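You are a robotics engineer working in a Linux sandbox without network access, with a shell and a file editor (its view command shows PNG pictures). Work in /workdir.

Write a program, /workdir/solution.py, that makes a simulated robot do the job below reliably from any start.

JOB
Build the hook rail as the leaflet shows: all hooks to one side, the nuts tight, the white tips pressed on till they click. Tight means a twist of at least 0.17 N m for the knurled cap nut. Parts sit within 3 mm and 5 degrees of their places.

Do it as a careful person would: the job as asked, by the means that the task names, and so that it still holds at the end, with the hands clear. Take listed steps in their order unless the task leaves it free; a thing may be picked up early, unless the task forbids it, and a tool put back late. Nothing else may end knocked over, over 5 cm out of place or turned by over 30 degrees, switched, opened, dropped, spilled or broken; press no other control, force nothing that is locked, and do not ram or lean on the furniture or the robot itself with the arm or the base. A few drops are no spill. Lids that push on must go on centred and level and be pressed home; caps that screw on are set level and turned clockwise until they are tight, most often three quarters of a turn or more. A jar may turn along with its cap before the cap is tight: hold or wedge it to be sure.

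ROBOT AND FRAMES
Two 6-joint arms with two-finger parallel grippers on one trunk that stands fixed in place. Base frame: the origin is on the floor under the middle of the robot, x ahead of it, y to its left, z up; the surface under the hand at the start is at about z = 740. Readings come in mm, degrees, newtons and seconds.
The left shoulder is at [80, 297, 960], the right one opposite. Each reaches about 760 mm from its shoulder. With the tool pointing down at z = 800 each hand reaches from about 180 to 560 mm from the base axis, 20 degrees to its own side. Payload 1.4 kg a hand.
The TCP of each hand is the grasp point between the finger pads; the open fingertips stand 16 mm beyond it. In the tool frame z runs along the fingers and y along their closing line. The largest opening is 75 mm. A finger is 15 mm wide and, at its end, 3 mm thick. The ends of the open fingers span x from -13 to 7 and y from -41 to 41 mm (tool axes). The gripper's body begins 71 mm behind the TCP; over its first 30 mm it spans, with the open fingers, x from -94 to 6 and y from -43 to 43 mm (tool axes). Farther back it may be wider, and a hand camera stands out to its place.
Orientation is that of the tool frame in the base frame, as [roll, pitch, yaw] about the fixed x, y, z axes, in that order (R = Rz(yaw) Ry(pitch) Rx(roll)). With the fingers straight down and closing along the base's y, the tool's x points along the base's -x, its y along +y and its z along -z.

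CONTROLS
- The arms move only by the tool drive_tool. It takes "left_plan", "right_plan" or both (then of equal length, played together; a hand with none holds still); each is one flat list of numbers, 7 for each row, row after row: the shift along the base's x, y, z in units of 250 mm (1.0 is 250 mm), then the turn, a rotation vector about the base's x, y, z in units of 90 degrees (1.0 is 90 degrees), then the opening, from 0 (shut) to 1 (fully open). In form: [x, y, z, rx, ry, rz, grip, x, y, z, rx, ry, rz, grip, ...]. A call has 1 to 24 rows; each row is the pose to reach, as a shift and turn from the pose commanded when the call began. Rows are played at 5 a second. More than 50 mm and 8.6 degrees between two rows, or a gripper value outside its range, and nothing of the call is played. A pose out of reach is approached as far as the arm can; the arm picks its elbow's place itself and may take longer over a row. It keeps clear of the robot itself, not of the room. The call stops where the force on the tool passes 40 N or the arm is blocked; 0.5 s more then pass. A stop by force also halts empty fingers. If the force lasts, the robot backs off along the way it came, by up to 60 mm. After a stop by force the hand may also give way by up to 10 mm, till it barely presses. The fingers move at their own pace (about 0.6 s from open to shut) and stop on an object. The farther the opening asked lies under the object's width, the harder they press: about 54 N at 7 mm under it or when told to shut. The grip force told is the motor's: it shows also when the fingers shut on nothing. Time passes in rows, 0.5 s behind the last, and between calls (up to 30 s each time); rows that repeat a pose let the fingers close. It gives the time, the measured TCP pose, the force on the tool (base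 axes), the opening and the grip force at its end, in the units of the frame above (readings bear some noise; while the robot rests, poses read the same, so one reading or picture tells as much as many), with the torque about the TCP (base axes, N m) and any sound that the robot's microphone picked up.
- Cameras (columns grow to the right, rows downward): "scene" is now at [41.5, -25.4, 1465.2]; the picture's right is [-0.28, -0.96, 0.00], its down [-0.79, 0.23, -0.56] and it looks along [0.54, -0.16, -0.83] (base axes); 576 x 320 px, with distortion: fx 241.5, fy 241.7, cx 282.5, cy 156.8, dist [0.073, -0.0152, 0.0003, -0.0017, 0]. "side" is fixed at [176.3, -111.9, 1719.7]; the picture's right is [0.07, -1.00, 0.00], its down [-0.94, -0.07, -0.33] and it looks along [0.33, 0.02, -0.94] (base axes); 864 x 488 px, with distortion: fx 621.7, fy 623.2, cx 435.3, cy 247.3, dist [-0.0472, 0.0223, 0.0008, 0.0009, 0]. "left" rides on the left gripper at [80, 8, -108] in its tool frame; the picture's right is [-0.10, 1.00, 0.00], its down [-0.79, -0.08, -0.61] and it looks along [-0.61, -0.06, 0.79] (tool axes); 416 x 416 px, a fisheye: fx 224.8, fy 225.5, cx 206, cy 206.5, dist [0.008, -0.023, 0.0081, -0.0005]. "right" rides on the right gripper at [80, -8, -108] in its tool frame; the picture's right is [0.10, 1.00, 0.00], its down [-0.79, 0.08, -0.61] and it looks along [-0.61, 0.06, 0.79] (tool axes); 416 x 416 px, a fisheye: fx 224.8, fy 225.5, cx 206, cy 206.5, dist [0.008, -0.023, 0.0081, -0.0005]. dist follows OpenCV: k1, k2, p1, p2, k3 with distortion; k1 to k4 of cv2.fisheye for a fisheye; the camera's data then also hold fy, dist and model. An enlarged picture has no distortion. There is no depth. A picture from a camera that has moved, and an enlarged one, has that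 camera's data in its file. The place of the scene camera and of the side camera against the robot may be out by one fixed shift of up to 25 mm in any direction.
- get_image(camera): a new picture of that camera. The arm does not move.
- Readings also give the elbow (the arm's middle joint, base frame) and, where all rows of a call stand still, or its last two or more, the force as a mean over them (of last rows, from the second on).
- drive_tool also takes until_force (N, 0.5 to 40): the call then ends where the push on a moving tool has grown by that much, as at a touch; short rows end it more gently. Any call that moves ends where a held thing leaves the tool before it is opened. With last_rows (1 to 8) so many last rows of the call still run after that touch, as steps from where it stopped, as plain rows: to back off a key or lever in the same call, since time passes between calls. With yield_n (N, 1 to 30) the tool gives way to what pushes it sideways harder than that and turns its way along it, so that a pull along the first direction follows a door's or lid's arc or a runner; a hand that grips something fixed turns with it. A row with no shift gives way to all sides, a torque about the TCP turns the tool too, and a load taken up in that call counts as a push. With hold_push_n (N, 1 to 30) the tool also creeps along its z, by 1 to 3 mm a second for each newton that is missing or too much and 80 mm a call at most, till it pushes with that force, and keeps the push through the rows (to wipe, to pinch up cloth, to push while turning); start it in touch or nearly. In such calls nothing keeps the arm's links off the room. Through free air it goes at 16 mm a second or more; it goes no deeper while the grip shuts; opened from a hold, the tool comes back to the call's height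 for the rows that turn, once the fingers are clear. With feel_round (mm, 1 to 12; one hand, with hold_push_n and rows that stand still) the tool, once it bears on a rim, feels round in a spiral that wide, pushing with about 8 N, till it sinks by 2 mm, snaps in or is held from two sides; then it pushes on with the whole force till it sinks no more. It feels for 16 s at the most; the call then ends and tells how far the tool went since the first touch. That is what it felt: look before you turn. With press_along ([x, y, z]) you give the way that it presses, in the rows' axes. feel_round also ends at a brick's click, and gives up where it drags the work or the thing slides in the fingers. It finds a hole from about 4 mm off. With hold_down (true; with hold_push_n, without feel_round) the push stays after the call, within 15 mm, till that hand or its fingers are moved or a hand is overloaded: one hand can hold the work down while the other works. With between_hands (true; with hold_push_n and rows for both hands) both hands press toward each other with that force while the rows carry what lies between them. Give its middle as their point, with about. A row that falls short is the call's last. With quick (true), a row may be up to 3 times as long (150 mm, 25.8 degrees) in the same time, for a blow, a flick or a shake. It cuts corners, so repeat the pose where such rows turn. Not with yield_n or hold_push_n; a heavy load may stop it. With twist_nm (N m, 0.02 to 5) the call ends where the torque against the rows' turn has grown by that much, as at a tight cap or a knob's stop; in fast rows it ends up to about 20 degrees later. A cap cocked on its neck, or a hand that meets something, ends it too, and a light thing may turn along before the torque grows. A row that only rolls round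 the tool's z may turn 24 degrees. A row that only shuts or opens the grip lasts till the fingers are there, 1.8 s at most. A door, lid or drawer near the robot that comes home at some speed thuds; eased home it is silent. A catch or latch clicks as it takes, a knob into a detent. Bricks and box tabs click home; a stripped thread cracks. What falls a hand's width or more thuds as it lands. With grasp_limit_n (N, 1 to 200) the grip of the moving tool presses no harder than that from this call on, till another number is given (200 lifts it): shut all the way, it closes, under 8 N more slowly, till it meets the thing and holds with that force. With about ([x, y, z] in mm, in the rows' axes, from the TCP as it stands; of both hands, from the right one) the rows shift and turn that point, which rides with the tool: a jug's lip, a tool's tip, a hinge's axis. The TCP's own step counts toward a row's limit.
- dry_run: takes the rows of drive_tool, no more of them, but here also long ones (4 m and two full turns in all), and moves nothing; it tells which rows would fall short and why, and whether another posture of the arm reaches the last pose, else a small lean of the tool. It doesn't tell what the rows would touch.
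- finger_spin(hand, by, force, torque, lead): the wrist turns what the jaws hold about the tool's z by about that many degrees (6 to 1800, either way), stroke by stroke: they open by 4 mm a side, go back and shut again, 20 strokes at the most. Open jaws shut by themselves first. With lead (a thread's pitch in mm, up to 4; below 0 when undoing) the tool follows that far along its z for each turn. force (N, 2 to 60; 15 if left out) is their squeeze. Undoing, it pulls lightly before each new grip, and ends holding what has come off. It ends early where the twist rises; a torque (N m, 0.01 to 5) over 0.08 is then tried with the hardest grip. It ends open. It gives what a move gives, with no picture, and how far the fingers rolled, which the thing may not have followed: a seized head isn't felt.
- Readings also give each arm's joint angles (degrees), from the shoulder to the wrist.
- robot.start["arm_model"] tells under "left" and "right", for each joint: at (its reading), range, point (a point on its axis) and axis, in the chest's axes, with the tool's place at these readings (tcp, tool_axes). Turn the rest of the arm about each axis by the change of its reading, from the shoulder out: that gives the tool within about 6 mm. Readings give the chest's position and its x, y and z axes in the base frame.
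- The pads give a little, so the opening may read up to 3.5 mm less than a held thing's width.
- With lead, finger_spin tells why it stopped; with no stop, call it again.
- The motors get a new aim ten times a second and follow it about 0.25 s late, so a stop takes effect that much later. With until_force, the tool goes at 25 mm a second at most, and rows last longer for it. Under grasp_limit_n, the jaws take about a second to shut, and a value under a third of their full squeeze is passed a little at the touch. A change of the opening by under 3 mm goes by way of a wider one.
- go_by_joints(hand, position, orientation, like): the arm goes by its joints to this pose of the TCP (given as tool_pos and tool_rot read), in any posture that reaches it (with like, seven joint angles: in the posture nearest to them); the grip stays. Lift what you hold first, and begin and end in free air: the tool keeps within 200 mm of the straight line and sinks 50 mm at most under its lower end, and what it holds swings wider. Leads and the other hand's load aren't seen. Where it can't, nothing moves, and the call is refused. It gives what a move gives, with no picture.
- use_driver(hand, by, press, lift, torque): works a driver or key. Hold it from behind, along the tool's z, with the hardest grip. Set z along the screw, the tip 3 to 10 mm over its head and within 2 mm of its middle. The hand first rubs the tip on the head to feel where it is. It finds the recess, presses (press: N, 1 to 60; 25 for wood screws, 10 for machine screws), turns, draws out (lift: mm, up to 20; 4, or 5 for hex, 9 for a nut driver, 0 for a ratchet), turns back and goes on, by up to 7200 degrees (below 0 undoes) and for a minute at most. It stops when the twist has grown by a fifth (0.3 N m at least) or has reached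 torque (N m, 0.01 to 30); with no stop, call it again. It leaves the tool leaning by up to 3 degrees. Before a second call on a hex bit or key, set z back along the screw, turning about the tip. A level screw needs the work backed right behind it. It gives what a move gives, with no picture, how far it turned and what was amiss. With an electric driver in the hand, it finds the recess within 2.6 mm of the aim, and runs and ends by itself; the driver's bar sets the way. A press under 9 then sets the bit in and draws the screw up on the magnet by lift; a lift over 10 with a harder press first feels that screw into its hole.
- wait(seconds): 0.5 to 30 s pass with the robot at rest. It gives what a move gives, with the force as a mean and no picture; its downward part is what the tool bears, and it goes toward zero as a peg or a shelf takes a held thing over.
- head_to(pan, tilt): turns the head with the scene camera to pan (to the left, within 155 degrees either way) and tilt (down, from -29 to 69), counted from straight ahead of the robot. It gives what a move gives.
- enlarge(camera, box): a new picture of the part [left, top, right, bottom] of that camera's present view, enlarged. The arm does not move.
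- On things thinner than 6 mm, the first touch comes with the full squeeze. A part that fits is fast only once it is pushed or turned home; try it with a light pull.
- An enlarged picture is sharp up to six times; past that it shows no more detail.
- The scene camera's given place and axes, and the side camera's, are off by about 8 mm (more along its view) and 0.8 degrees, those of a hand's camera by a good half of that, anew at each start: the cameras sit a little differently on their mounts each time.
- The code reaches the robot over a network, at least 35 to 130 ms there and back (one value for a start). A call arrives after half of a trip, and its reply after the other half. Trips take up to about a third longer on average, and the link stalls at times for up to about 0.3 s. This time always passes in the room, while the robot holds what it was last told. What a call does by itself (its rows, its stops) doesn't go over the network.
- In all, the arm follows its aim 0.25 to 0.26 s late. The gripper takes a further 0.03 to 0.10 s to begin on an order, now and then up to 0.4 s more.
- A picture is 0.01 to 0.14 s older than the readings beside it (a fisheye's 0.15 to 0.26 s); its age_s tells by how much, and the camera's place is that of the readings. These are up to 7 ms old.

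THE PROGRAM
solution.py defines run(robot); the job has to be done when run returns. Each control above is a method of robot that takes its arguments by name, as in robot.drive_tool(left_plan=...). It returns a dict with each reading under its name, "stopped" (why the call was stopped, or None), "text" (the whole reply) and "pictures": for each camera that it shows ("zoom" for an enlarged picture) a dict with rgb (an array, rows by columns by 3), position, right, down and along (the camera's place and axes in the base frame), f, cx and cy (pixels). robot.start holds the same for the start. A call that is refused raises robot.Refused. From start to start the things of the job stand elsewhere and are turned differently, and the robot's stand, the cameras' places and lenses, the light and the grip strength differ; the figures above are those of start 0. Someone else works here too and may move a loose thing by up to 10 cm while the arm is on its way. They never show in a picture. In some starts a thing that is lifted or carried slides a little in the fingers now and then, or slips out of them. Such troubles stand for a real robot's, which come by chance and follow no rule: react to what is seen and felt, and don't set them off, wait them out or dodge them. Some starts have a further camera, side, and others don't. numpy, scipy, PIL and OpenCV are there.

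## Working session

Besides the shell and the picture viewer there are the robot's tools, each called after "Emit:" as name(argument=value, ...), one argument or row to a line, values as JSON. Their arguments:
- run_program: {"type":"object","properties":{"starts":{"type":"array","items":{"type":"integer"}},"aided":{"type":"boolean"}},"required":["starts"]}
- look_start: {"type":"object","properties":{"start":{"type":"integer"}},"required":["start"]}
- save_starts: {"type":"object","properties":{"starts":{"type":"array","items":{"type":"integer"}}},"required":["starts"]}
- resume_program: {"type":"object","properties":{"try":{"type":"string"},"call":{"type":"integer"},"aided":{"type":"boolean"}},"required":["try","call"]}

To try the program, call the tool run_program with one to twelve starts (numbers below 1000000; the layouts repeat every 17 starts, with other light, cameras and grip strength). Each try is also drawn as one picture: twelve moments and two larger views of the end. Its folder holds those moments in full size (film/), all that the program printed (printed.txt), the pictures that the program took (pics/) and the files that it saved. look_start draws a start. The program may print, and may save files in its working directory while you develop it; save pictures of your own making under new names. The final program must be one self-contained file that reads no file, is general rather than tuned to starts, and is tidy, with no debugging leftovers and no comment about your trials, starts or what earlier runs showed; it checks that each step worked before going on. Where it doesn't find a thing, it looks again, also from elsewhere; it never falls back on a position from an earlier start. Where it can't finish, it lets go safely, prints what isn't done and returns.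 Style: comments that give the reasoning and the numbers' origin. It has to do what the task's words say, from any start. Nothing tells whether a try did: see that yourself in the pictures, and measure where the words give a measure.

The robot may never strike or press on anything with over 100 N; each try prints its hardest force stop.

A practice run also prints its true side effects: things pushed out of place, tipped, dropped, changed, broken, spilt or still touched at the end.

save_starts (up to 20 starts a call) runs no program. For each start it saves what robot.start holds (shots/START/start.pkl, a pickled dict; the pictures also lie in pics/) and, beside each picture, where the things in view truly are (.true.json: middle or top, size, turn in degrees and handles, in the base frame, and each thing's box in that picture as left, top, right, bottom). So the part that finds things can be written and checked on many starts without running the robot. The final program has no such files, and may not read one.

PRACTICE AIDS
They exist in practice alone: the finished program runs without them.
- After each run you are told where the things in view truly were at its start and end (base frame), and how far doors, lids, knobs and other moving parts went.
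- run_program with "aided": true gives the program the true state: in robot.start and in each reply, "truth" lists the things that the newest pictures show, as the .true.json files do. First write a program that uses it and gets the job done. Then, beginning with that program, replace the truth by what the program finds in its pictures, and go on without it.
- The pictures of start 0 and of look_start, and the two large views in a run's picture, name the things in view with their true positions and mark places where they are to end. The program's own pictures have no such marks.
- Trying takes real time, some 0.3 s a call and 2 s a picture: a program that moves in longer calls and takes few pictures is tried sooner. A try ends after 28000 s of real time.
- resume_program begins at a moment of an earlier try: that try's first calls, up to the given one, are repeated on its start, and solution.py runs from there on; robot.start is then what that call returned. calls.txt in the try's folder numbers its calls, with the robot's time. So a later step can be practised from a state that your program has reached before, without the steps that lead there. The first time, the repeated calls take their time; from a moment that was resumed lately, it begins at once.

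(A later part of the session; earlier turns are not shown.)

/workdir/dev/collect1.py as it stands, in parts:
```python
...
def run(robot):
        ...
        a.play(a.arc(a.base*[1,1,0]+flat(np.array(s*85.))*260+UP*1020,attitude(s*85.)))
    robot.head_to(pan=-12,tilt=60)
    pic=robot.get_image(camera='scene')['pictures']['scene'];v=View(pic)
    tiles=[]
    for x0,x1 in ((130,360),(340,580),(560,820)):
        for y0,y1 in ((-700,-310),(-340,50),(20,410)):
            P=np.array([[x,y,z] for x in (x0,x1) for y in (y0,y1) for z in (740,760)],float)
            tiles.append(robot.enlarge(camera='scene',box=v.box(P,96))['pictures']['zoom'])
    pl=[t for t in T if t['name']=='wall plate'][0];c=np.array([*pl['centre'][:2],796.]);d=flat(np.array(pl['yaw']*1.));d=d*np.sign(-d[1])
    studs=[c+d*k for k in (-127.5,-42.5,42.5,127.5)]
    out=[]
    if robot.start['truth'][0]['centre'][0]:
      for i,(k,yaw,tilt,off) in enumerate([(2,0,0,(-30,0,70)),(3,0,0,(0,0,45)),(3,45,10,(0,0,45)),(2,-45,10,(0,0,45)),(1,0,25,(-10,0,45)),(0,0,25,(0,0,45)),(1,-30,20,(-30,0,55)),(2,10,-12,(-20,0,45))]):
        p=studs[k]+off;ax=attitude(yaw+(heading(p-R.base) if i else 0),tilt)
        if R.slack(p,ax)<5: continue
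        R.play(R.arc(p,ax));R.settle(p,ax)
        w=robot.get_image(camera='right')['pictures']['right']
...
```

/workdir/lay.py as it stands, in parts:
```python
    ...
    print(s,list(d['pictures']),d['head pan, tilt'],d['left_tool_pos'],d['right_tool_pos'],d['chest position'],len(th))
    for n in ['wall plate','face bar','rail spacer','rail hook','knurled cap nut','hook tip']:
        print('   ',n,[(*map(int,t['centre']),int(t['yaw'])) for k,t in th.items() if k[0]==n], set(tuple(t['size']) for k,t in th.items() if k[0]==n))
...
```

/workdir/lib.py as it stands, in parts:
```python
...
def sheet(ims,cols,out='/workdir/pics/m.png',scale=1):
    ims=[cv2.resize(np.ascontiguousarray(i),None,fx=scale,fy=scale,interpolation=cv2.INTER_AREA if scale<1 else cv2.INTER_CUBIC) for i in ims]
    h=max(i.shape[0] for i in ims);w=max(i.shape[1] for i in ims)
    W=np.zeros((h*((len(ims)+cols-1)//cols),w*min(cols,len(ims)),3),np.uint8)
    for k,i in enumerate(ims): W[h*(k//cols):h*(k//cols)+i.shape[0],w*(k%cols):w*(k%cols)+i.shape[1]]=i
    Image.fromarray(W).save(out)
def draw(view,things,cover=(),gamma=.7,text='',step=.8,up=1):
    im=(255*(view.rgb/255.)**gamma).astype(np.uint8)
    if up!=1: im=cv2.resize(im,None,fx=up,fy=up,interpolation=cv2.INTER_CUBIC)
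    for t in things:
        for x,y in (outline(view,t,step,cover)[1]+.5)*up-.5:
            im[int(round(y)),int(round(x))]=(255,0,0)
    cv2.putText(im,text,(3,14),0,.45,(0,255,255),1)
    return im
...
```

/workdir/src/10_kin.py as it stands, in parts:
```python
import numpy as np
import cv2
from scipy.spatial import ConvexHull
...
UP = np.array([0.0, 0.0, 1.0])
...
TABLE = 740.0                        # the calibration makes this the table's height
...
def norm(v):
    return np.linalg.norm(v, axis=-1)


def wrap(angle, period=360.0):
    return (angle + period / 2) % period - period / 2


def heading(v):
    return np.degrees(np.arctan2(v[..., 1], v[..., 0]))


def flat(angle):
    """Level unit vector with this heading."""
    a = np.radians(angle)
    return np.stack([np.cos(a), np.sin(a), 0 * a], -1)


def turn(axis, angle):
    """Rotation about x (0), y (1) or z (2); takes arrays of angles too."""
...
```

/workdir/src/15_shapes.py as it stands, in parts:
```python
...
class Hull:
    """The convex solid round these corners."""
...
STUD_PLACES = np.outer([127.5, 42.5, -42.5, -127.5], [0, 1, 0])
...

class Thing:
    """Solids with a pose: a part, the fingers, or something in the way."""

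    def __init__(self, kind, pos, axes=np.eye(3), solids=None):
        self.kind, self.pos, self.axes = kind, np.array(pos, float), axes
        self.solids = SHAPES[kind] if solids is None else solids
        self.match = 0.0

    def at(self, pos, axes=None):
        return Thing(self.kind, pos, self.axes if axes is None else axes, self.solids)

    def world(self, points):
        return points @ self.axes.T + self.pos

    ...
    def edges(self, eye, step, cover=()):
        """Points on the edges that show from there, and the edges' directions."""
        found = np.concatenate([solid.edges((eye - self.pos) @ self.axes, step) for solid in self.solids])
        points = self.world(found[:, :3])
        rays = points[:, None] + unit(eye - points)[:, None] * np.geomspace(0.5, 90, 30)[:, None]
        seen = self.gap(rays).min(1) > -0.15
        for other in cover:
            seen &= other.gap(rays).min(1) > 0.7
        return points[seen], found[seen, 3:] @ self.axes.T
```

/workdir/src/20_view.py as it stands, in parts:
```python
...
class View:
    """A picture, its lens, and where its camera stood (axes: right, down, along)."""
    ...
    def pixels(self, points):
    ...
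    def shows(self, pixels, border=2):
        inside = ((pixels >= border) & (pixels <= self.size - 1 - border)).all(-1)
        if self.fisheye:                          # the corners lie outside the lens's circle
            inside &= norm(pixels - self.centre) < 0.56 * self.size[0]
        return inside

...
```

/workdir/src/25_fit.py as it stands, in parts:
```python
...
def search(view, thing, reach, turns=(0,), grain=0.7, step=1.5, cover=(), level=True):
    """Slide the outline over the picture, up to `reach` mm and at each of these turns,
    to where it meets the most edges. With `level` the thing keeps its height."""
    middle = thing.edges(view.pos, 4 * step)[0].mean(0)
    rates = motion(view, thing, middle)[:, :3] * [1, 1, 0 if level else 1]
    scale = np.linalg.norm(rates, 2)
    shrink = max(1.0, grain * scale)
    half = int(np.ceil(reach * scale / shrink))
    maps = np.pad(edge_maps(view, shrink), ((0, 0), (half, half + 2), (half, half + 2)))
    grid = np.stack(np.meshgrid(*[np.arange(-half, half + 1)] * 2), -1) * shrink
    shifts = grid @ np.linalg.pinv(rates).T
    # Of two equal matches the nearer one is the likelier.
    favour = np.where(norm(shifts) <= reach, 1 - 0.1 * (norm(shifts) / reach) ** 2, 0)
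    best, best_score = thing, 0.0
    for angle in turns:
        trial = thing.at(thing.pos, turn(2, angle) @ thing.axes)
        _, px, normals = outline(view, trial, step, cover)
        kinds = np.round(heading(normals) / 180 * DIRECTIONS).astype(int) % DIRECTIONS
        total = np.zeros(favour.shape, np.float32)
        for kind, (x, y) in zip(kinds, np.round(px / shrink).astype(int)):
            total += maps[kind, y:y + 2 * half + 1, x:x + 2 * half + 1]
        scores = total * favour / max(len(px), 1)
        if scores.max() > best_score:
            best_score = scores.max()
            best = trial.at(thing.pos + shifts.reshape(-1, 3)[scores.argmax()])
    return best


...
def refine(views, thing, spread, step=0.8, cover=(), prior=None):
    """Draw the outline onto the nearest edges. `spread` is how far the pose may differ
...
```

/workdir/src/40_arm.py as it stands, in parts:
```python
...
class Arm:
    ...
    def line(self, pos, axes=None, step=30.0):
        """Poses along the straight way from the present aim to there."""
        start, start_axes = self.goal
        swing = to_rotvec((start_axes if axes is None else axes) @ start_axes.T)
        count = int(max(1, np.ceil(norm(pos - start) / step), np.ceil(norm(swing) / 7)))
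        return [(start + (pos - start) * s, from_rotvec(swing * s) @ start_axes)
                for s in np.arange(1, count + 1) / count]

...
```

View /workdir/pics/m.png

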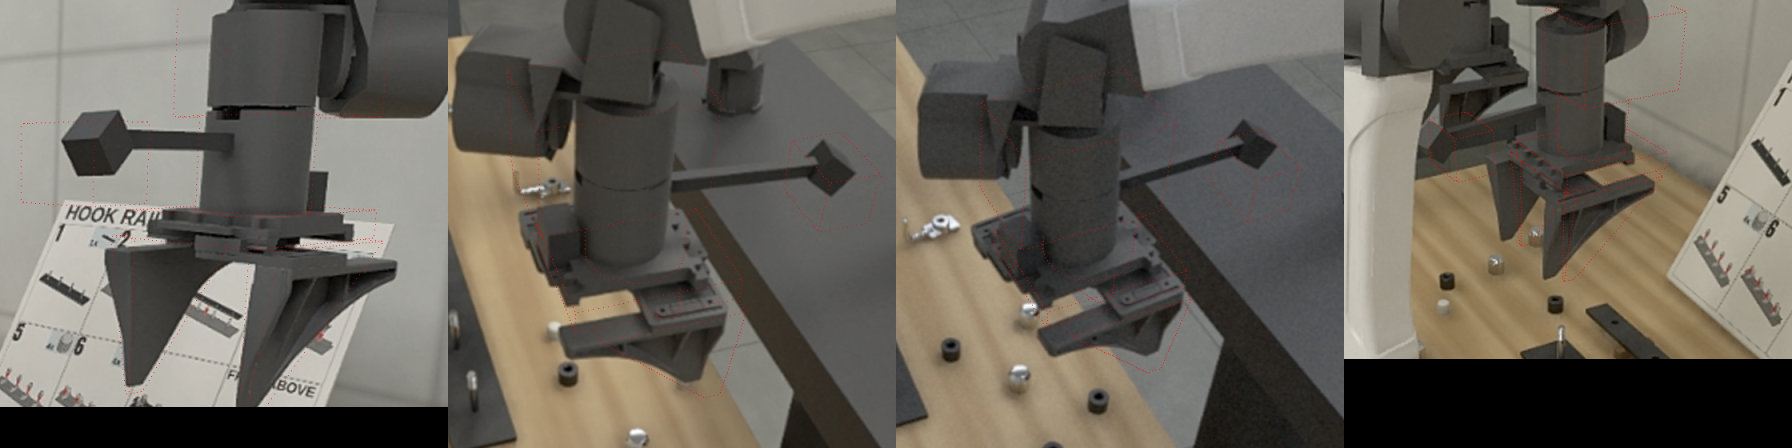

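```bash
cd /workdir
cat > src/30_survey.py <<'E'


# ---------------------------------------------------------------- the survey

# The stretch of table that either arm can reach, in tiles that the head camera enlarges.
TILE_XS = ((120, 360), (340, 580), (560, 820))
TILE_YS = ((-700, -310), (-340, 50), (20, 410))
MAP_GRAIN = 0.7          # mm to a pixel of the map, about what the tiles resolve
MAP_CORNER = np.array([TILE_XS[-1][1], TILE_YS[-1][1], TABLE])
BAR_LIES = TABLE + 14    # on its two blocks


def warmth(rgb):
    """Red over blue: 0.5 to 0.8 on the table's wood in any light, near 0 on the parts."""
    return np.log((rgb[..., 0] + 8.0) / (rgb[..., 2] + 8.0))


def patches(mask, least):
    """The mask's connected patches of at least that many square mm, as pixel lists."""
    count, labels, stats, _ = cv2.connectedComponentsWithStats(mask.astype(np.uint8))
    return [np.argwhere(labels[y:y + h, x:x + w] == i)[:, ::-1] + (x, y)
            for i, (x, y, w, h, area) in enumerate(stats) if i and area * MAP_GRAIN ** 2 >= least]


def morph(mask, operation, size):
    disc = cv2.getStructuringElement(cv2.MORPH_ELLIPSE, (int(size / MAP_GRAIN) | 1,) * 2)
    return cv2.morphologyEx(mask.astype(np.uint8), operation, disc) > 0


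class Survey:
    """Pictures taken from one place, joined into a map that looks straight down."""

    def __init__(self, tiles):
        eye = tiles[0].pos
        x, y = np.meshgrid(np.arange(MAP_CORNER[0], TILE_XS[0][0], -MAP_GRAIN),
                           np.arange(MAP_CORNER[1], TILE_YS[0][0], -MAP_GRAIN), indexing="ij")
        ground = np.stack([x, y, np.full(x.shape, TABLE)], -1)
        rgb, best = np.zeros(ground.shape, np.float32), np.zeros(x.shape)
        for tile in tiles:
            px = tile.pixels(ground).astype(np.float32)
            inside = np.minimum(px, tile.size - 1 - px).min(-1) * tile.shows(px)
            # Each picture has an exposure of its own; its wood is brought to one level.
            wood = tile.rgb[warmth(tile.rgb) > 0.35]
            gain = 130 / np.median(wood[:, 1]) if len(wood) > 2000 else 1.0
            rgb[inside > best] = gain * cv2.remap(tile.rgb, px, None, cv2.INTER_LINEAR)[inside > best]
            best = np.maximum(best, inside)
        self.view = View(dict(rgb=rgb, position=eye, right=[0, -1, 0], down=[-1, 0, 0], along=[0, 0, -1],
                              f=(eye[2] - TABLE) / MAP_GRAIN, cx=(MAP_CORNER[1] - eye[1]) / MAP_GRAIN,
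                              cy=(MAP_CORNER[0] - eye[0]) / MAP_GRAIN))
        soft = cv2.GaussianBlur(rgb, (0, 0), 1.0)
        warm = warmth(soft)
        self.grey = warm < 0.6 * np.median(warm[warm > 0.35])
        # Brightness as a share of the wood's nearby, which evens out the shadows.
        around = lambda a: cv2.blur((a * ~self.grey).astype(np.float32), (120, 120)) + 1e-3 * a.mean()
        self.light = soft[..., 1] / (around(soft[..., 1]) / around(np.ones(x.shape)))

    def ground(self, px, height):
        """The points at this height that these pixels show."""
        offset = (np.asarray(px, float) - self.view.centre) / self.view.focal * (self.view.pos[2] - height)
        return np.concatenate([self.view.pos[:2] - offset[..., ::-1], 0 * offset[..., :1] + height], -1)

    def strip(self, kind, width, height):
        """The plate or the bar: a black strip, 340 mm long and about this wide."""
        dark = morph(morph(self.grey & (self.light < 0.55), cv2.MORPH_OPEN, 4), cv2.MORPH_CLOSE, 3)
        for patch in patches(dark, 0.6 * 340 * width):
            points = self.ground(patch, height + 4)
            _, _, (along, across, _) = np.linalg.svd(points - points.mean(0), full_matrices=False)
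            sizes = np.sqrt(12) * (points @ np.c_[along, across]).std(0)
            if abs(sizes[0] - 340) < 30 and abs(sizes[1] - width) < 12:
                guess = Thing(kind, points.mean(0) - 4 * UP, turn(2, wrap(heading(across), 180)))
                view = self.view.crop(guess.world(STUD_PLACES), 70)
                # The length tells the camera's true height, which may be 30 mm off.
                trials = [search(view, guess.at(self.ground(view.pixels(guess.pos) - view.centre + self.view.centre,
                                                            height + rise)), 5, step=3)
                          for rise in range(-36, 37, 6)]
                best = max(trials, key=lambda trial: trial.match)
                return refine([view], best, [3, 3, 6, 0, 0, 1], step=2)
        return None
E
python3 - <<'E'
s=open('src/20_view.py').read()
s+='''
    def crop(self, points, margin):
        """The part that shows these points and that many pixels around them."""
        px = self.pixels(np.atleast_2d(points))
        low = np.clip(px.min(0) - margin, 0, self.size - 8).astype(int)
        high = np.clip(px.max(0) + margin, low + 8, self.size).astype(int)
        part = copy.copy(self)
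        part.rgb, part.size, part.centre = self.rgb[low[1]:high[1], low[0]:high[0]], high - low, self.centre - low
        return part
'''
open('src/20_view.py','w').write(s)
s=open('src/10_kin.py').read()
s=s.replace('import numpy as np\n','import copy\n\nimport numpy as np\n',1)
open('src/10_kin.py','w').write(s)
s=open('src/25_fit.py').read()
s=s.replace('''    best, best_score = thing, 0.0
''','''    best = thing.at(thing.pos)
''').replace('''        if scores.max() > best_score:
            best_score = scores.max()
            best = trial.at(thing.pos + shifts.reshape(-1, 3)[scores.argmax()])
''','''        if scores.max() > best.match:
            best = trial.at(thing.pos + shifts.reshape(-1, 3)[scores.argmax()])
            best.match = scores.max()
''')
open('src/25_fit.py','w').write(s)
s=open('src/15_shapes.py').read()
s=s.replace("np.geomspace(0.5, 90, 30)","SIGHT_STEPS").replace('''class Thing:''','''SIGHT_STEPS = np.r_[0.5, 1, 2, 3, 4.5, 6:30:2, 30:100:4, 100:200:8]      # along a line of sight


class Thing:''')
open('src/15_shapes.py','w').write(s)
E
cat > t.py <<'E'
from lib import *
ims=[];SV={}
for s in (0,1,2,4,5,6,7,10,11,13,14,16):
    d=pickle.load(open(f'runs/007_start{s}/data.pkl','rb'))
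    S=Survey([View(t) for t in d['tiles']]);T=d['start']['truth']
    p=S.strip('plate',62,740);b=S.strip('bar',33,754)
    tp=[t for t in T if t['name']=='wall plate'][0];tb=[t for t in T if t['name']=='face bar'][0]
    print(s,(p.pos-[*tp['centre'][:2],740]).round(1),round(p.yaw-90-tp['yaw'],1),round(p.match,2),(b.pos-[*tb['centre'][:2],754]).round(1),round(b.yaw-90-tb['yaw'],1),round(b.match,2))
    m=morph(S.grey,cv2.MORPH_CLOSE,4);rows=[]
    for pa in patches(m,30):
        g=S.ground(pa.mean(0),752)-(p.pos-[*tp['centre'][:2],740]);a=len(pa)*.49
        if a>3000: continue
        t=min(T,key=lambda t:norm(g[:2]-t['centre'][:2]));n=t['name'] if norm(g[:2]-t['centre'][:2])<35 else '?'
        L=S.light[pa[:,1],pa[:,0]];sv=np.linalg.svd(pa-pa.mean(0),compute_uv=False)/np.sqrt(len(pa))*.7*4
        rows.append((n,a,*sv,*np.percentile(L,[25,50,75])))
    SV[s]=rows
    im=np.clip(S.view.rgb,0,255).astype(np.uint8);im[m]=im[m]//2+np.array([0,0,120],np.uint8)
    if s in (1,4,10,14): ims.append(im[200:,100:1500])
for n in ['rail spacer','knurled cap nut','hook tip','rail hook','?']:
    R=np.array([r[1:] for v in SV.values() for r in v if r[0]==n]);print(n,len(R));print(np.percentile(R,[0,10,50,90,100],axis=0).round(2))
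sheet(ims,2,scale=.6)
E
time python3 t.py
```

```text
0 [ 27.6   3.5 -19.3] -0.5 0.83 [ 25.5   4.7 -16.6] -0.3 0.92
1 [-17.5  -2.4  -8.6] -0.3 0.8 [-19.6  -2.8  -7.7] 0.4 1.0Traceback (most recent call last):
  File "/workdir/t.py", line 8, in <module>
    print(s,(p.pos-[*tp['centre'][:2],740]).round(1),round(p.yaw-90-tp['yaw'],1),round(p.match,2),(b.pos-[*tb['centre'][:2],754]).round(1),round(b.yaw-90-tb['yaw'],1),round(b.match,2))
                                                                                                   ^^^^^
AttributeError: 'NoneType' object has no attribute 'pos'

real	0m10.369s
user	0m9.104s
sys	0m0.900s
```

View /workdir/pics/m.png

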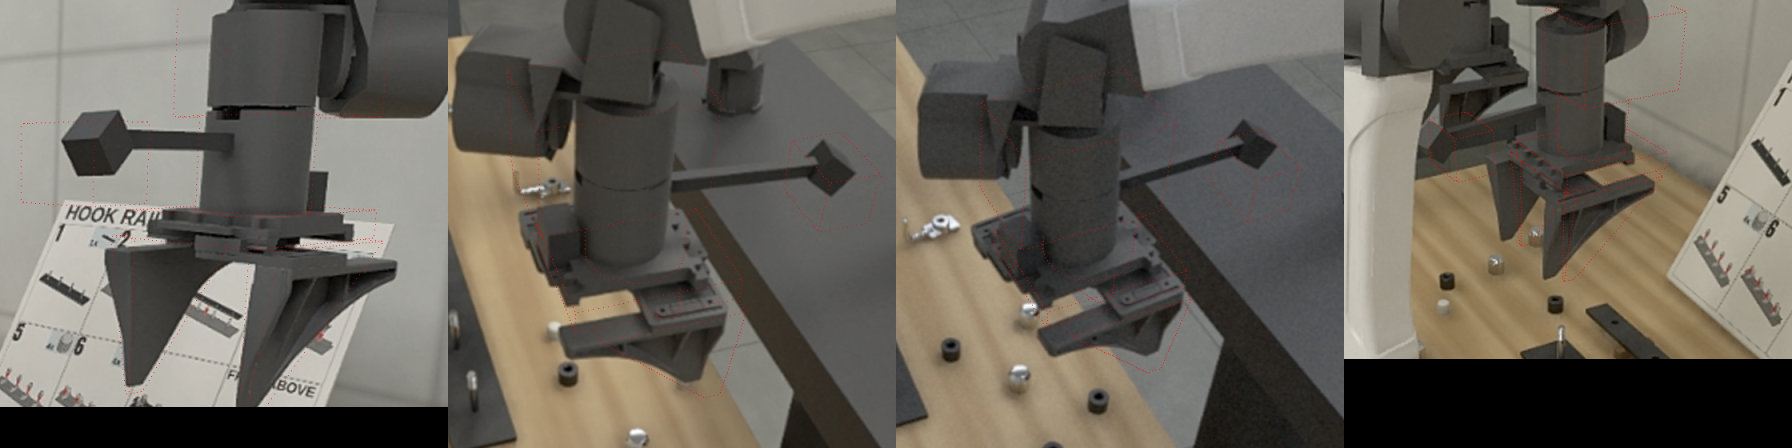

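```bash
cd /workdir && cat > t2.py <<'E'
from lib import *
ims=[]
for s in (2,):
    d=pickle.load(open(f'runs/007_start{s}/data.pkl','rb'))
    S=Survey([View(t) for t in d['tiles']])
    w=warmth(cv2.GaussianBlur(S.view.rgb,(0,0),1.))
    for a in (w*250+40,S.light*120,S.grey*255,(S.grey&(S.light<.55))*255):
        ims.append(np.dstack([np.clip(a,0,255).astype(np.uint8)]*3)[100:800,100:1400])
sheet(ims,2,scale=.6)
E
python3 t2.py
```

```text
(no output)
```

View /workdir/pics/m.png

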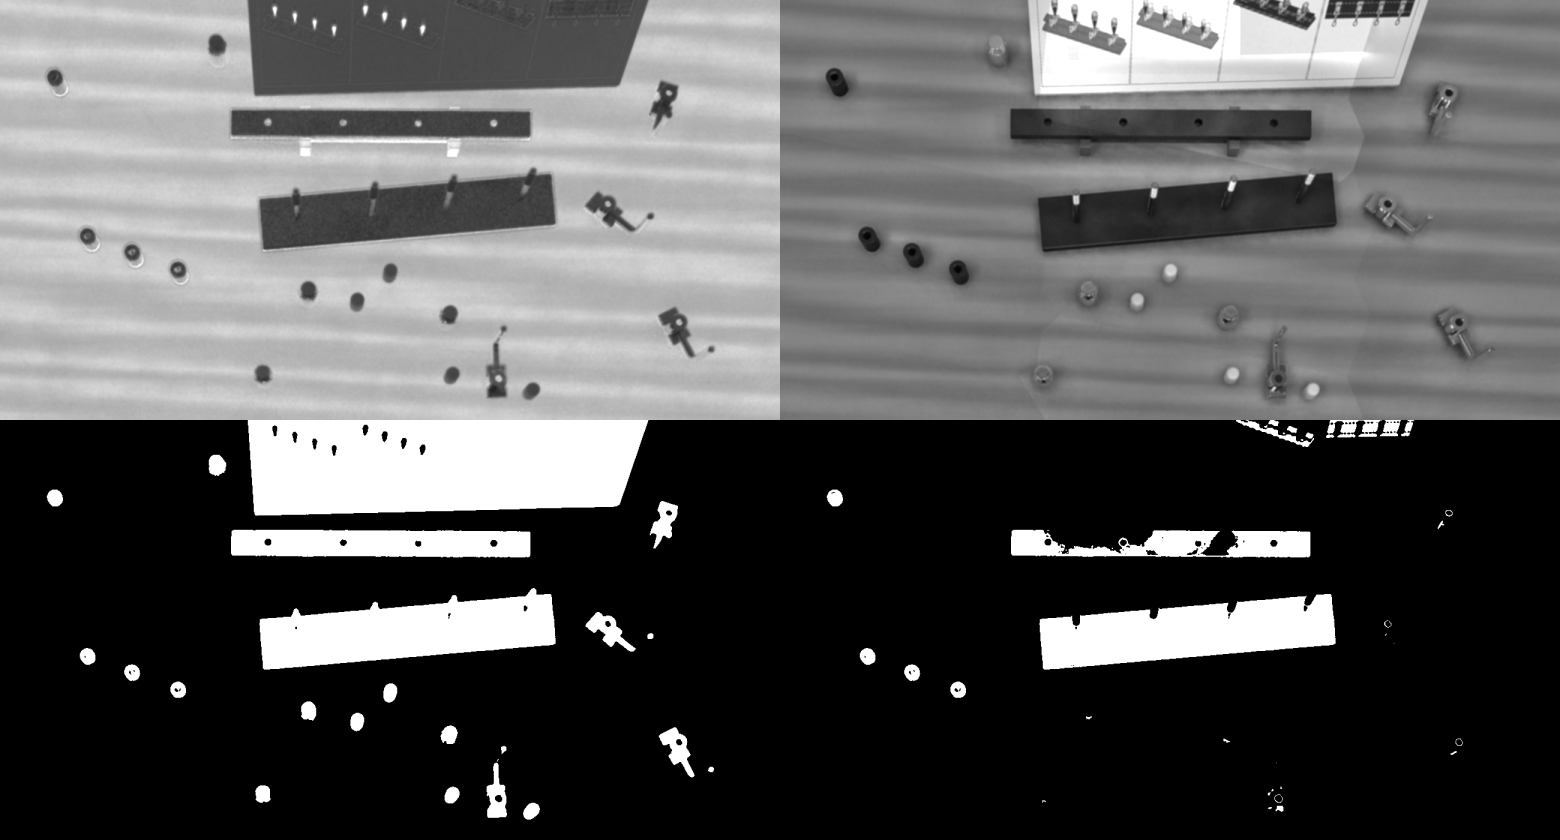

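```bash
cd /workdir && sed -i 's/dark = morph(morph(self.grey \& (self.light < 0.55), cv2.MORPH_OPEN, 4), cv2.MORPH_CLOSE, 3)/dark = morph(self.grey \& (self.light < 0.95), cv2.MORPH_OPEN, 7)/' src/30_survey.py && time python3 t.py
```

```text
0 [ 27.4   3.6 -19.1] -0.5 0.82 [ 25.5   4.6 -16.6] -0.3 0.92
1 [-17.5  -2.4  -8.6] -0.3 0.8 [-19.6  -2.8  -7.7] 0.4 1.0
2 [11.9  0.1 -0.7] -0.0 0.77 [10.  -1.4  1.7] -0.3 0.99
4 [-1.1 -0.7 -0.6] 0.7 0.78 [-3.4  0.8  0.4] -0.2 0.86
5 [  5.8 -14.4   7.1] -0.0 0.79 [  2.5 -13.9  11.6] 0.2 0.99
6 [19.  2.  6.] 0.4 0.78 [15.7  1.9 11.6] 0.7 0.87
7 [-12.2   1.8   6.9] 1.1 0.72 [-14.    2.8   5.4] 0.3 0.97
10 [-4.7 -5.4 -0.4] 0.4 0.86 [-5.6 -4.1 -0.1] 0.1 0.95
11 [16.3 -4.7 -7.7] 0.4 0.87 [ 17.4  -6.2 -10.3] 0.2 0.93
13 [ 4.8 -3.   0.4] 0.2 0.72 [ 3.3 -2.3 -0.7] 0.2 0.87
14 [-2.  -4.6 -7.5] 0.2 0.84 [-3.8 -3.9 -6.7] 0.6 0.94
16 [ 7.7 -8.4 -1.8] 1.1 0.81 [ 5.5 -7.   0.2] 0.6 0.99
rail spacer 48
[[174.44  18.27  17.3    0.16   0.26   0.27]
 [217.07  19.47  17.67   0.2    0.27   0.28]
 [274.15  20.24  18.53   0.25   0.3    0.32]
 [297.77  20.96  19.63   0.27   0.33   0.35]
 [316.54  21.39  20.2    0.29   0.36   0.39]]
knurled cap nut 36
[[258.23  19.56  16.67   0.69   0.73   0.83]
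 [280.28  20.62  17.39   0.75   0.8    0.88]
 [326.1   22.77  18.59   0.84   0.96   1.02]
 [370.44  24.29  19.56   0.98   1.08   1.12]
 [400.33  25.23  20.71   1.09   1.17   1.21]]
hook tip 35
[[ 33.81   7.53   5.84   0.84   0.93   1.16]
 [248.53  19.98  15.38   0.96   1.24   1.49]
 [278.32  22.53  16.08   1.07   1.35   1.57]
 [339.77  26.64  16.72   1.16   1.47   1.67]
 [369.46  28.45  16.85   1.2    1.53   1.71]]
rail hook 58
[[  34.3     6.88    6.33    0.6     0.7     0.77]
 [  47.24    8.32    7.18    0.65    0.74    0.86]
 [ 943.     61.81   24.1     0.82    0.92    1.03]
 [1060.02   68.26   26.22    1.      1.04    1.13]
 [1162.77   75.53   27.15    1.08    1.13    1.27]]
? 52
[[  30.38    6.79    5.61    0.64    0.76    0.85]
 [  36.85    7.26    6.23    0.76    0.85    0.93]
 [  83.3    20.24    6.93    0.94    0.99    1.05]
 [ 356.62   27.17   18.9     1.04    1.26    1.55]
 [1735.58  317.84   20.48    1.16    1.45    1.66]]
real	0m42.660s
user	0m38.730s
sys	0m2.523s
```

View /workdir/pics/m.png

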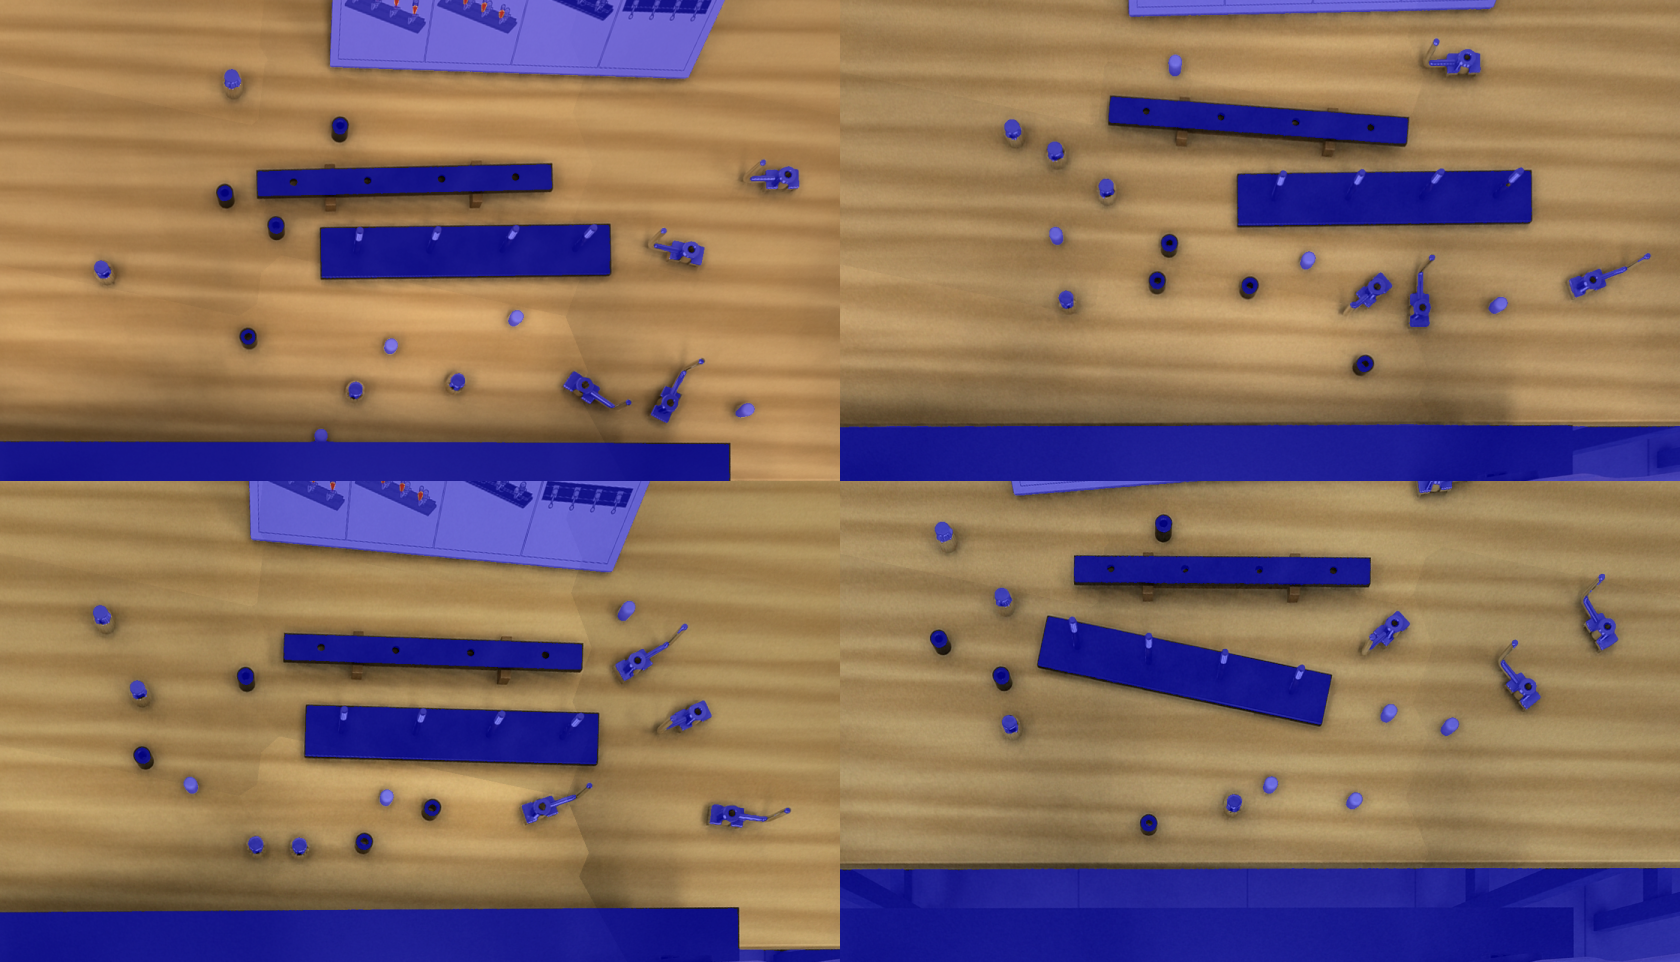

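```bash
cd /workdir && python3 - <<'E'
s=open('src/30_survey.py').read()
i=s.index("    def strip(")
s=s[:i]+'''    def strip(self, kind, width, height):
        """The plate or the bar: a black strip, 340 mm long and about this wide."""
        for patch in patches(morph(self.grey & (self.light < 0.95), cv2.MORPH_OPEN, 7), 0.6 * 340 * width):
            points = self.ground(patch, height + 4)
            _, _, (along, across, _) = np.linalg.svd(points - points.mean(0), full_matrices=False)
            sizes = np.sqrt(12) * (points @ np.c_[along, across]).std(0)
            if abs(sizes[0] - 340) < 30 and abs(sizes[1] - width) < 12:
                guess = Thing(kind, points.mean(0) - 4 * UP, turn(2, wrap(heading(across), 180)))
                view = self.view.crop(guess.world(STUD_PLACES), 100)
                # Its length tells how far away it is: the camera's height may be 30 mm off.
                px = self.view.pixels(guess.pos)
                trials = [search(view, guess.at(self.ground(px, height + rise)), 5, step=3)
                          for rise in range(-36, 37, 6)]
                return refine([view], max(trials, key=lambda trial: trial.match), [3, 3, 6, 0, 0, 1], step=2)
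        return None

    def leaflet(self):
        """The leaflet on its stand, from the straight foot of the large white patch."""
        for patch in patches(morph(self.grey & (self.light > 1.05), cv2.MORPH_OPEN, 10), 8000):
            lowest = np.zeros(self.view.size[0])
            np.maximum.at(lowest, patch[:, 0], patch[:, 1])
            foot = self.ground(np.c_[np.arange(len(lowest)), lowest][lowest > 20], TABLE)
            lines = [(angle, foot @ flat(angle)) for angle in np.arange(-25.0, 25.0, 0.5)]
            angle, ahead = max(lines, key=lambda line: (line[1] < line[1].min() + 5).sum())
            ends = (foot @ flat(angle + 90))[ahead < ahead.min() + 5]
            if np.ptp(ends) > 250 and ahead.min() > 400:
                # It is 425 mm wide and 270 mm high, and its top leans back by 150 mm.
                wedge = Hull([(x, y, z) for x, z in ((0, 0), (145, 270), (170, 270), (170, 0))
                              for y in (ends.min() - 3, ends.max() + 3)])
                return Thing("leaflet", flat(angle) * ahead.min() + UP * TABLE, turn(2, angle), [wedge])
        return None

    def parts(self, known):
        """The small parts on the table, leaving out what these known things show."""
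        # The parts are under 26 mm wide; plate, bar, leaflet and the room are wider.
        wide = morph(morph(morph(self.grey, cv2.MORPH_CLOSE, 2), cv2.MORPH_OPEN, 27), cv2.MORPH_DILATE, 3)
        small = morph(self.grey & ~wide, cv2.MORPH_OPEN, 3)
        found = []
        for patch in patches(morph(small, cv2.MORPH_CLOSE, 4), 110):
            middle, area = patch.mean(0), len(patch) * MAP_GRAIN ** 2
            length, breadth = 4 * MAP_GRAIN * np.linalg.svd(patch - middle, compute_uv=False) / np.sqrt(len(patch))
            ray = np.array([self.ground(middle, TABLE + height) for height in range(0, 80, 4)])
            if breadth < 8 or length > 110 or any(thing.gap(ray).min() < 8 for thing in known):
                continue
            # What stands out from the wood is a part's top: black on a spacer, about as
            # bright as the wood on a chrome nut, and half as bright again on a tip.
            light = np.percentile(self.light[patch[:, 1], patch[:, 0]], 75)
            kinds = (["hook"] if length > 42 and area > 550 else ["spacer"] if light < 0.55
                     else ["tip"] if light > 1.45 else ["nut"] if light < 1.1 else ["nut", "tip"])
            fits = [self.part(kind, middle) for kind in kinds]
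            found.append(max(fits, key=lambda fit: fit.match + (light - 1.3) * (fit.kind == "tip")))
        return found

    def part(self, kind, middle):
        guess = Thing(kind, self.ground(middle, TABLE + 12) - 12 * UP)
        hook = kind == "hook"
        view = self.view.crop(guess.pos, 130 if hook else 60)
        rough = search(view, guess, 22 if hook else 8, turns=range(0, 360, 5) if hook else (0,))
        return refine([view], rough, [2, 2, 0, 0, 0, 4 * hook])

    def bare(self, points):
        """For each point on the table, how many mm of bare wood lie all round it."""
        wood = ~morph(self.grey, cv2.MORPH_OPEN, 27) & self.view.rgb.any(-1)
        room = cv2.distanceTransform(np.pad(wood, 1).astype(np.uint8), cv2.DIST_L2, 3) * MAP_GRAIN
        px = np.clip(np.round(self.view.pixels(points)).astype(int), 0, self.view.size - 1)
        return room[px[..., 1] + 1, px[..., 0] + 1]
'''
open('src/30_survey.py','w').write(s)
E
cat > t.py <<'E'
from lib import *
import time
ims=[];W={}
N={'rail spacer':'spacer','knurled cap nut':'nut','hook tip':'tip','rail hook':'hook'}
for s in (0,1,2,4,5,6,7,10,11,13,14,16):
    d=pickle.load(open(f'runs/007_start{s}/data.pkl','rb'));t0=time.time()
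    tiles=[View(t) for t in d['tiles']];S=Survey(tiles);T=d['start']['truth']
    p=S.strip('plate',62,740);b=S.strip('bar',33,754);rise=(p.pos[2]-740+b.pos[2]-754)/2
    for t in tiles: t.pos=t.pos-UP*rise
    S=Survey(tiles);p=S.strip('plate',62,740);b=S.strip('bar',33,754);lf=S.leaflet();P=S.parts([p,b,lf])
    tp=[t for t in T if t['name']=='wall plate'][0];off=p.pos-[*tp['centre'][:2],740];e=[];ye=[]
    for t in T:
        if t['name'] in N:
            c=[(norm((q.world(np.array([16.*(q.kind=='hook'),0,0]))-off-t['centre'])[:2]),q) for q in P if q.kind==N[t['name']]]
            dd,q=min(c,key=lambda c:c[0]);e.append(dd)
            if q.kind=='hook': ye.append(wrap(q.yaw+90-t['yaw']))
    print(s,[sum(q.kind==k for q in P) for k in N.values()],np.sort(e)[-3:].round(),np.round(ye),{k:round(min(q.match for q in P if q.kind==k),2) for k in N.values()},lf.world(lf.solids[0].creases[0].mean(0)).round(),round(time.time()-t0,1))
    S.view.rgb=np.clip(S.view.rgb,0,255)
    if s in (1,14): ims.append(draw(S.view,P+[p,b,lf],step=1.5)[:,100:1550])
    W[s]=dict(off=off,things=[(q.kind,q.pos,q.axes) for q in P+[p,b]],leaf=(lf.pos,lf.axes,np.concatenate(lf.solids[0].creases)))
pickle.dump(W,open('/tmp/worlds.pkl','wb'))
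sheet(ims,2,scale=.65)
E
time python3 t.py
```

```text
0 [4, 4, 4, 4] [5. 5. 6.] [ 0. -2. -1. -1.] {'spacer': np.float64(0.84), 'nut': np.float64(0.6), 'tip': np.float64(0.53), 'hook': np.float64(0.48)} [ 730. -332.  875.] 9.9
1 [4, 4, 4, 4] [2. 2. 3.] [-1.  1.  3.  4.] {'spacer': np.float64(0.84), 'nut': np.float64(0.46), 'tip': np.float64(0.66), 'hook': np.float64(0.57)} [ 667. -475.  875.] 7.9
2 [4, 4, 4, 4] [3. 3. 4.] [-2. -1. -2.  0.] {'spacer': np.float64(0.79), 'nut': np.float64(0.53), 'tip': np.float64(0.77), 'hook': np.float64(0.5)} [ 722. -384.  875.] 8.0
4 [4, 4, 4, 4] [3. 3. 3.] [ 4.  0. -0. -1.] {'spacer': np.float64(0.77), 'nut': np.float64(0.52), 'tip': np.float64(0.62), 'hook': np.float64(0.6)} [ 742. -424.  875.] 8.1
5 [4, 4, 4, 4] [3. 4. 5.] [ 0.  1. -1. -1.] {'spacer': np.float64(0.83), 'nut': np.float64(0.42), 'tip': np.float64(0.51), 'hook': np.float64(0.47)} [ 745. -276.  875.] 8.7
6 [4, 2, 6, 4] [  3.   4. 176.] [-1. -1. -2. -0.] {'spacer': np.float64(0.84), 'nut': np.float64(0.55), 'tip': np.float64(0.58), 'hook': np.float64(0.57)} [ 674. -423.  875.] 8.5
7 [4, 4, 4, 4] [4. 4. 5.] [ 1.  4.  3. -0.] {'spacer': np.float64(0.9), 'nut': np.float64(0.55), 'tip': np.float64(0.64), 'hook': np.float64(0.59)} [ 733. -287.  875.] 8.5
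10 [4, 3, 4, 4] [  3.   4. 197.] [2. 0. 1. 2.] {'spacer': np.float64(0.84), 'nut': np.float64(0.5), 'tip': np.float64(0.51), 'hook': np.float64(0.61)} [ 646. -384.  875.] 8.6
11 [4, 4, 4, 4] [2. 2. 3.] [ 0.  1.  4. -3.] {'spacer': np.float64(0.8), 'nut': np.float64(0.57), 'tip': np.float64(0.71), 'hook': np.float64(0.54)} [ 734. -533.  875.] 8.8
13 [4, 4, 4, 4] [5. 5. 5.] [-2.  3. -1.  1.] {'spacer': np.float64(0.74), 'nut': np.float64(0.52), 'tip': np.float64(0.58), 'hook': np.float64(0.51)} [ 725. -382.  875.] 8.7
14 [4, 4, 4, 4] [3. 3. 3.] [2. 2. 2. 2.] {'spacer': np.float64(0.85), 'nut': np.float64(0.59), 'tip': np.float64(0.55), 'hook': np.float64(0.6)} [ 776. -281.  875.] 8.6
16 [4, 4, 4, 4] [ 9.  9. 11.] [5. 1. 3. 2.] {'spacer': np.float64(0.68), 'nut': np.float64(0.61), 'tip': np.float64(0.54), 'hook': np.float64(0.56)} [ 830. -429.  875.] 8.5
real	1m45.568s
user	1m41.381s
sys	0m4.354s
```

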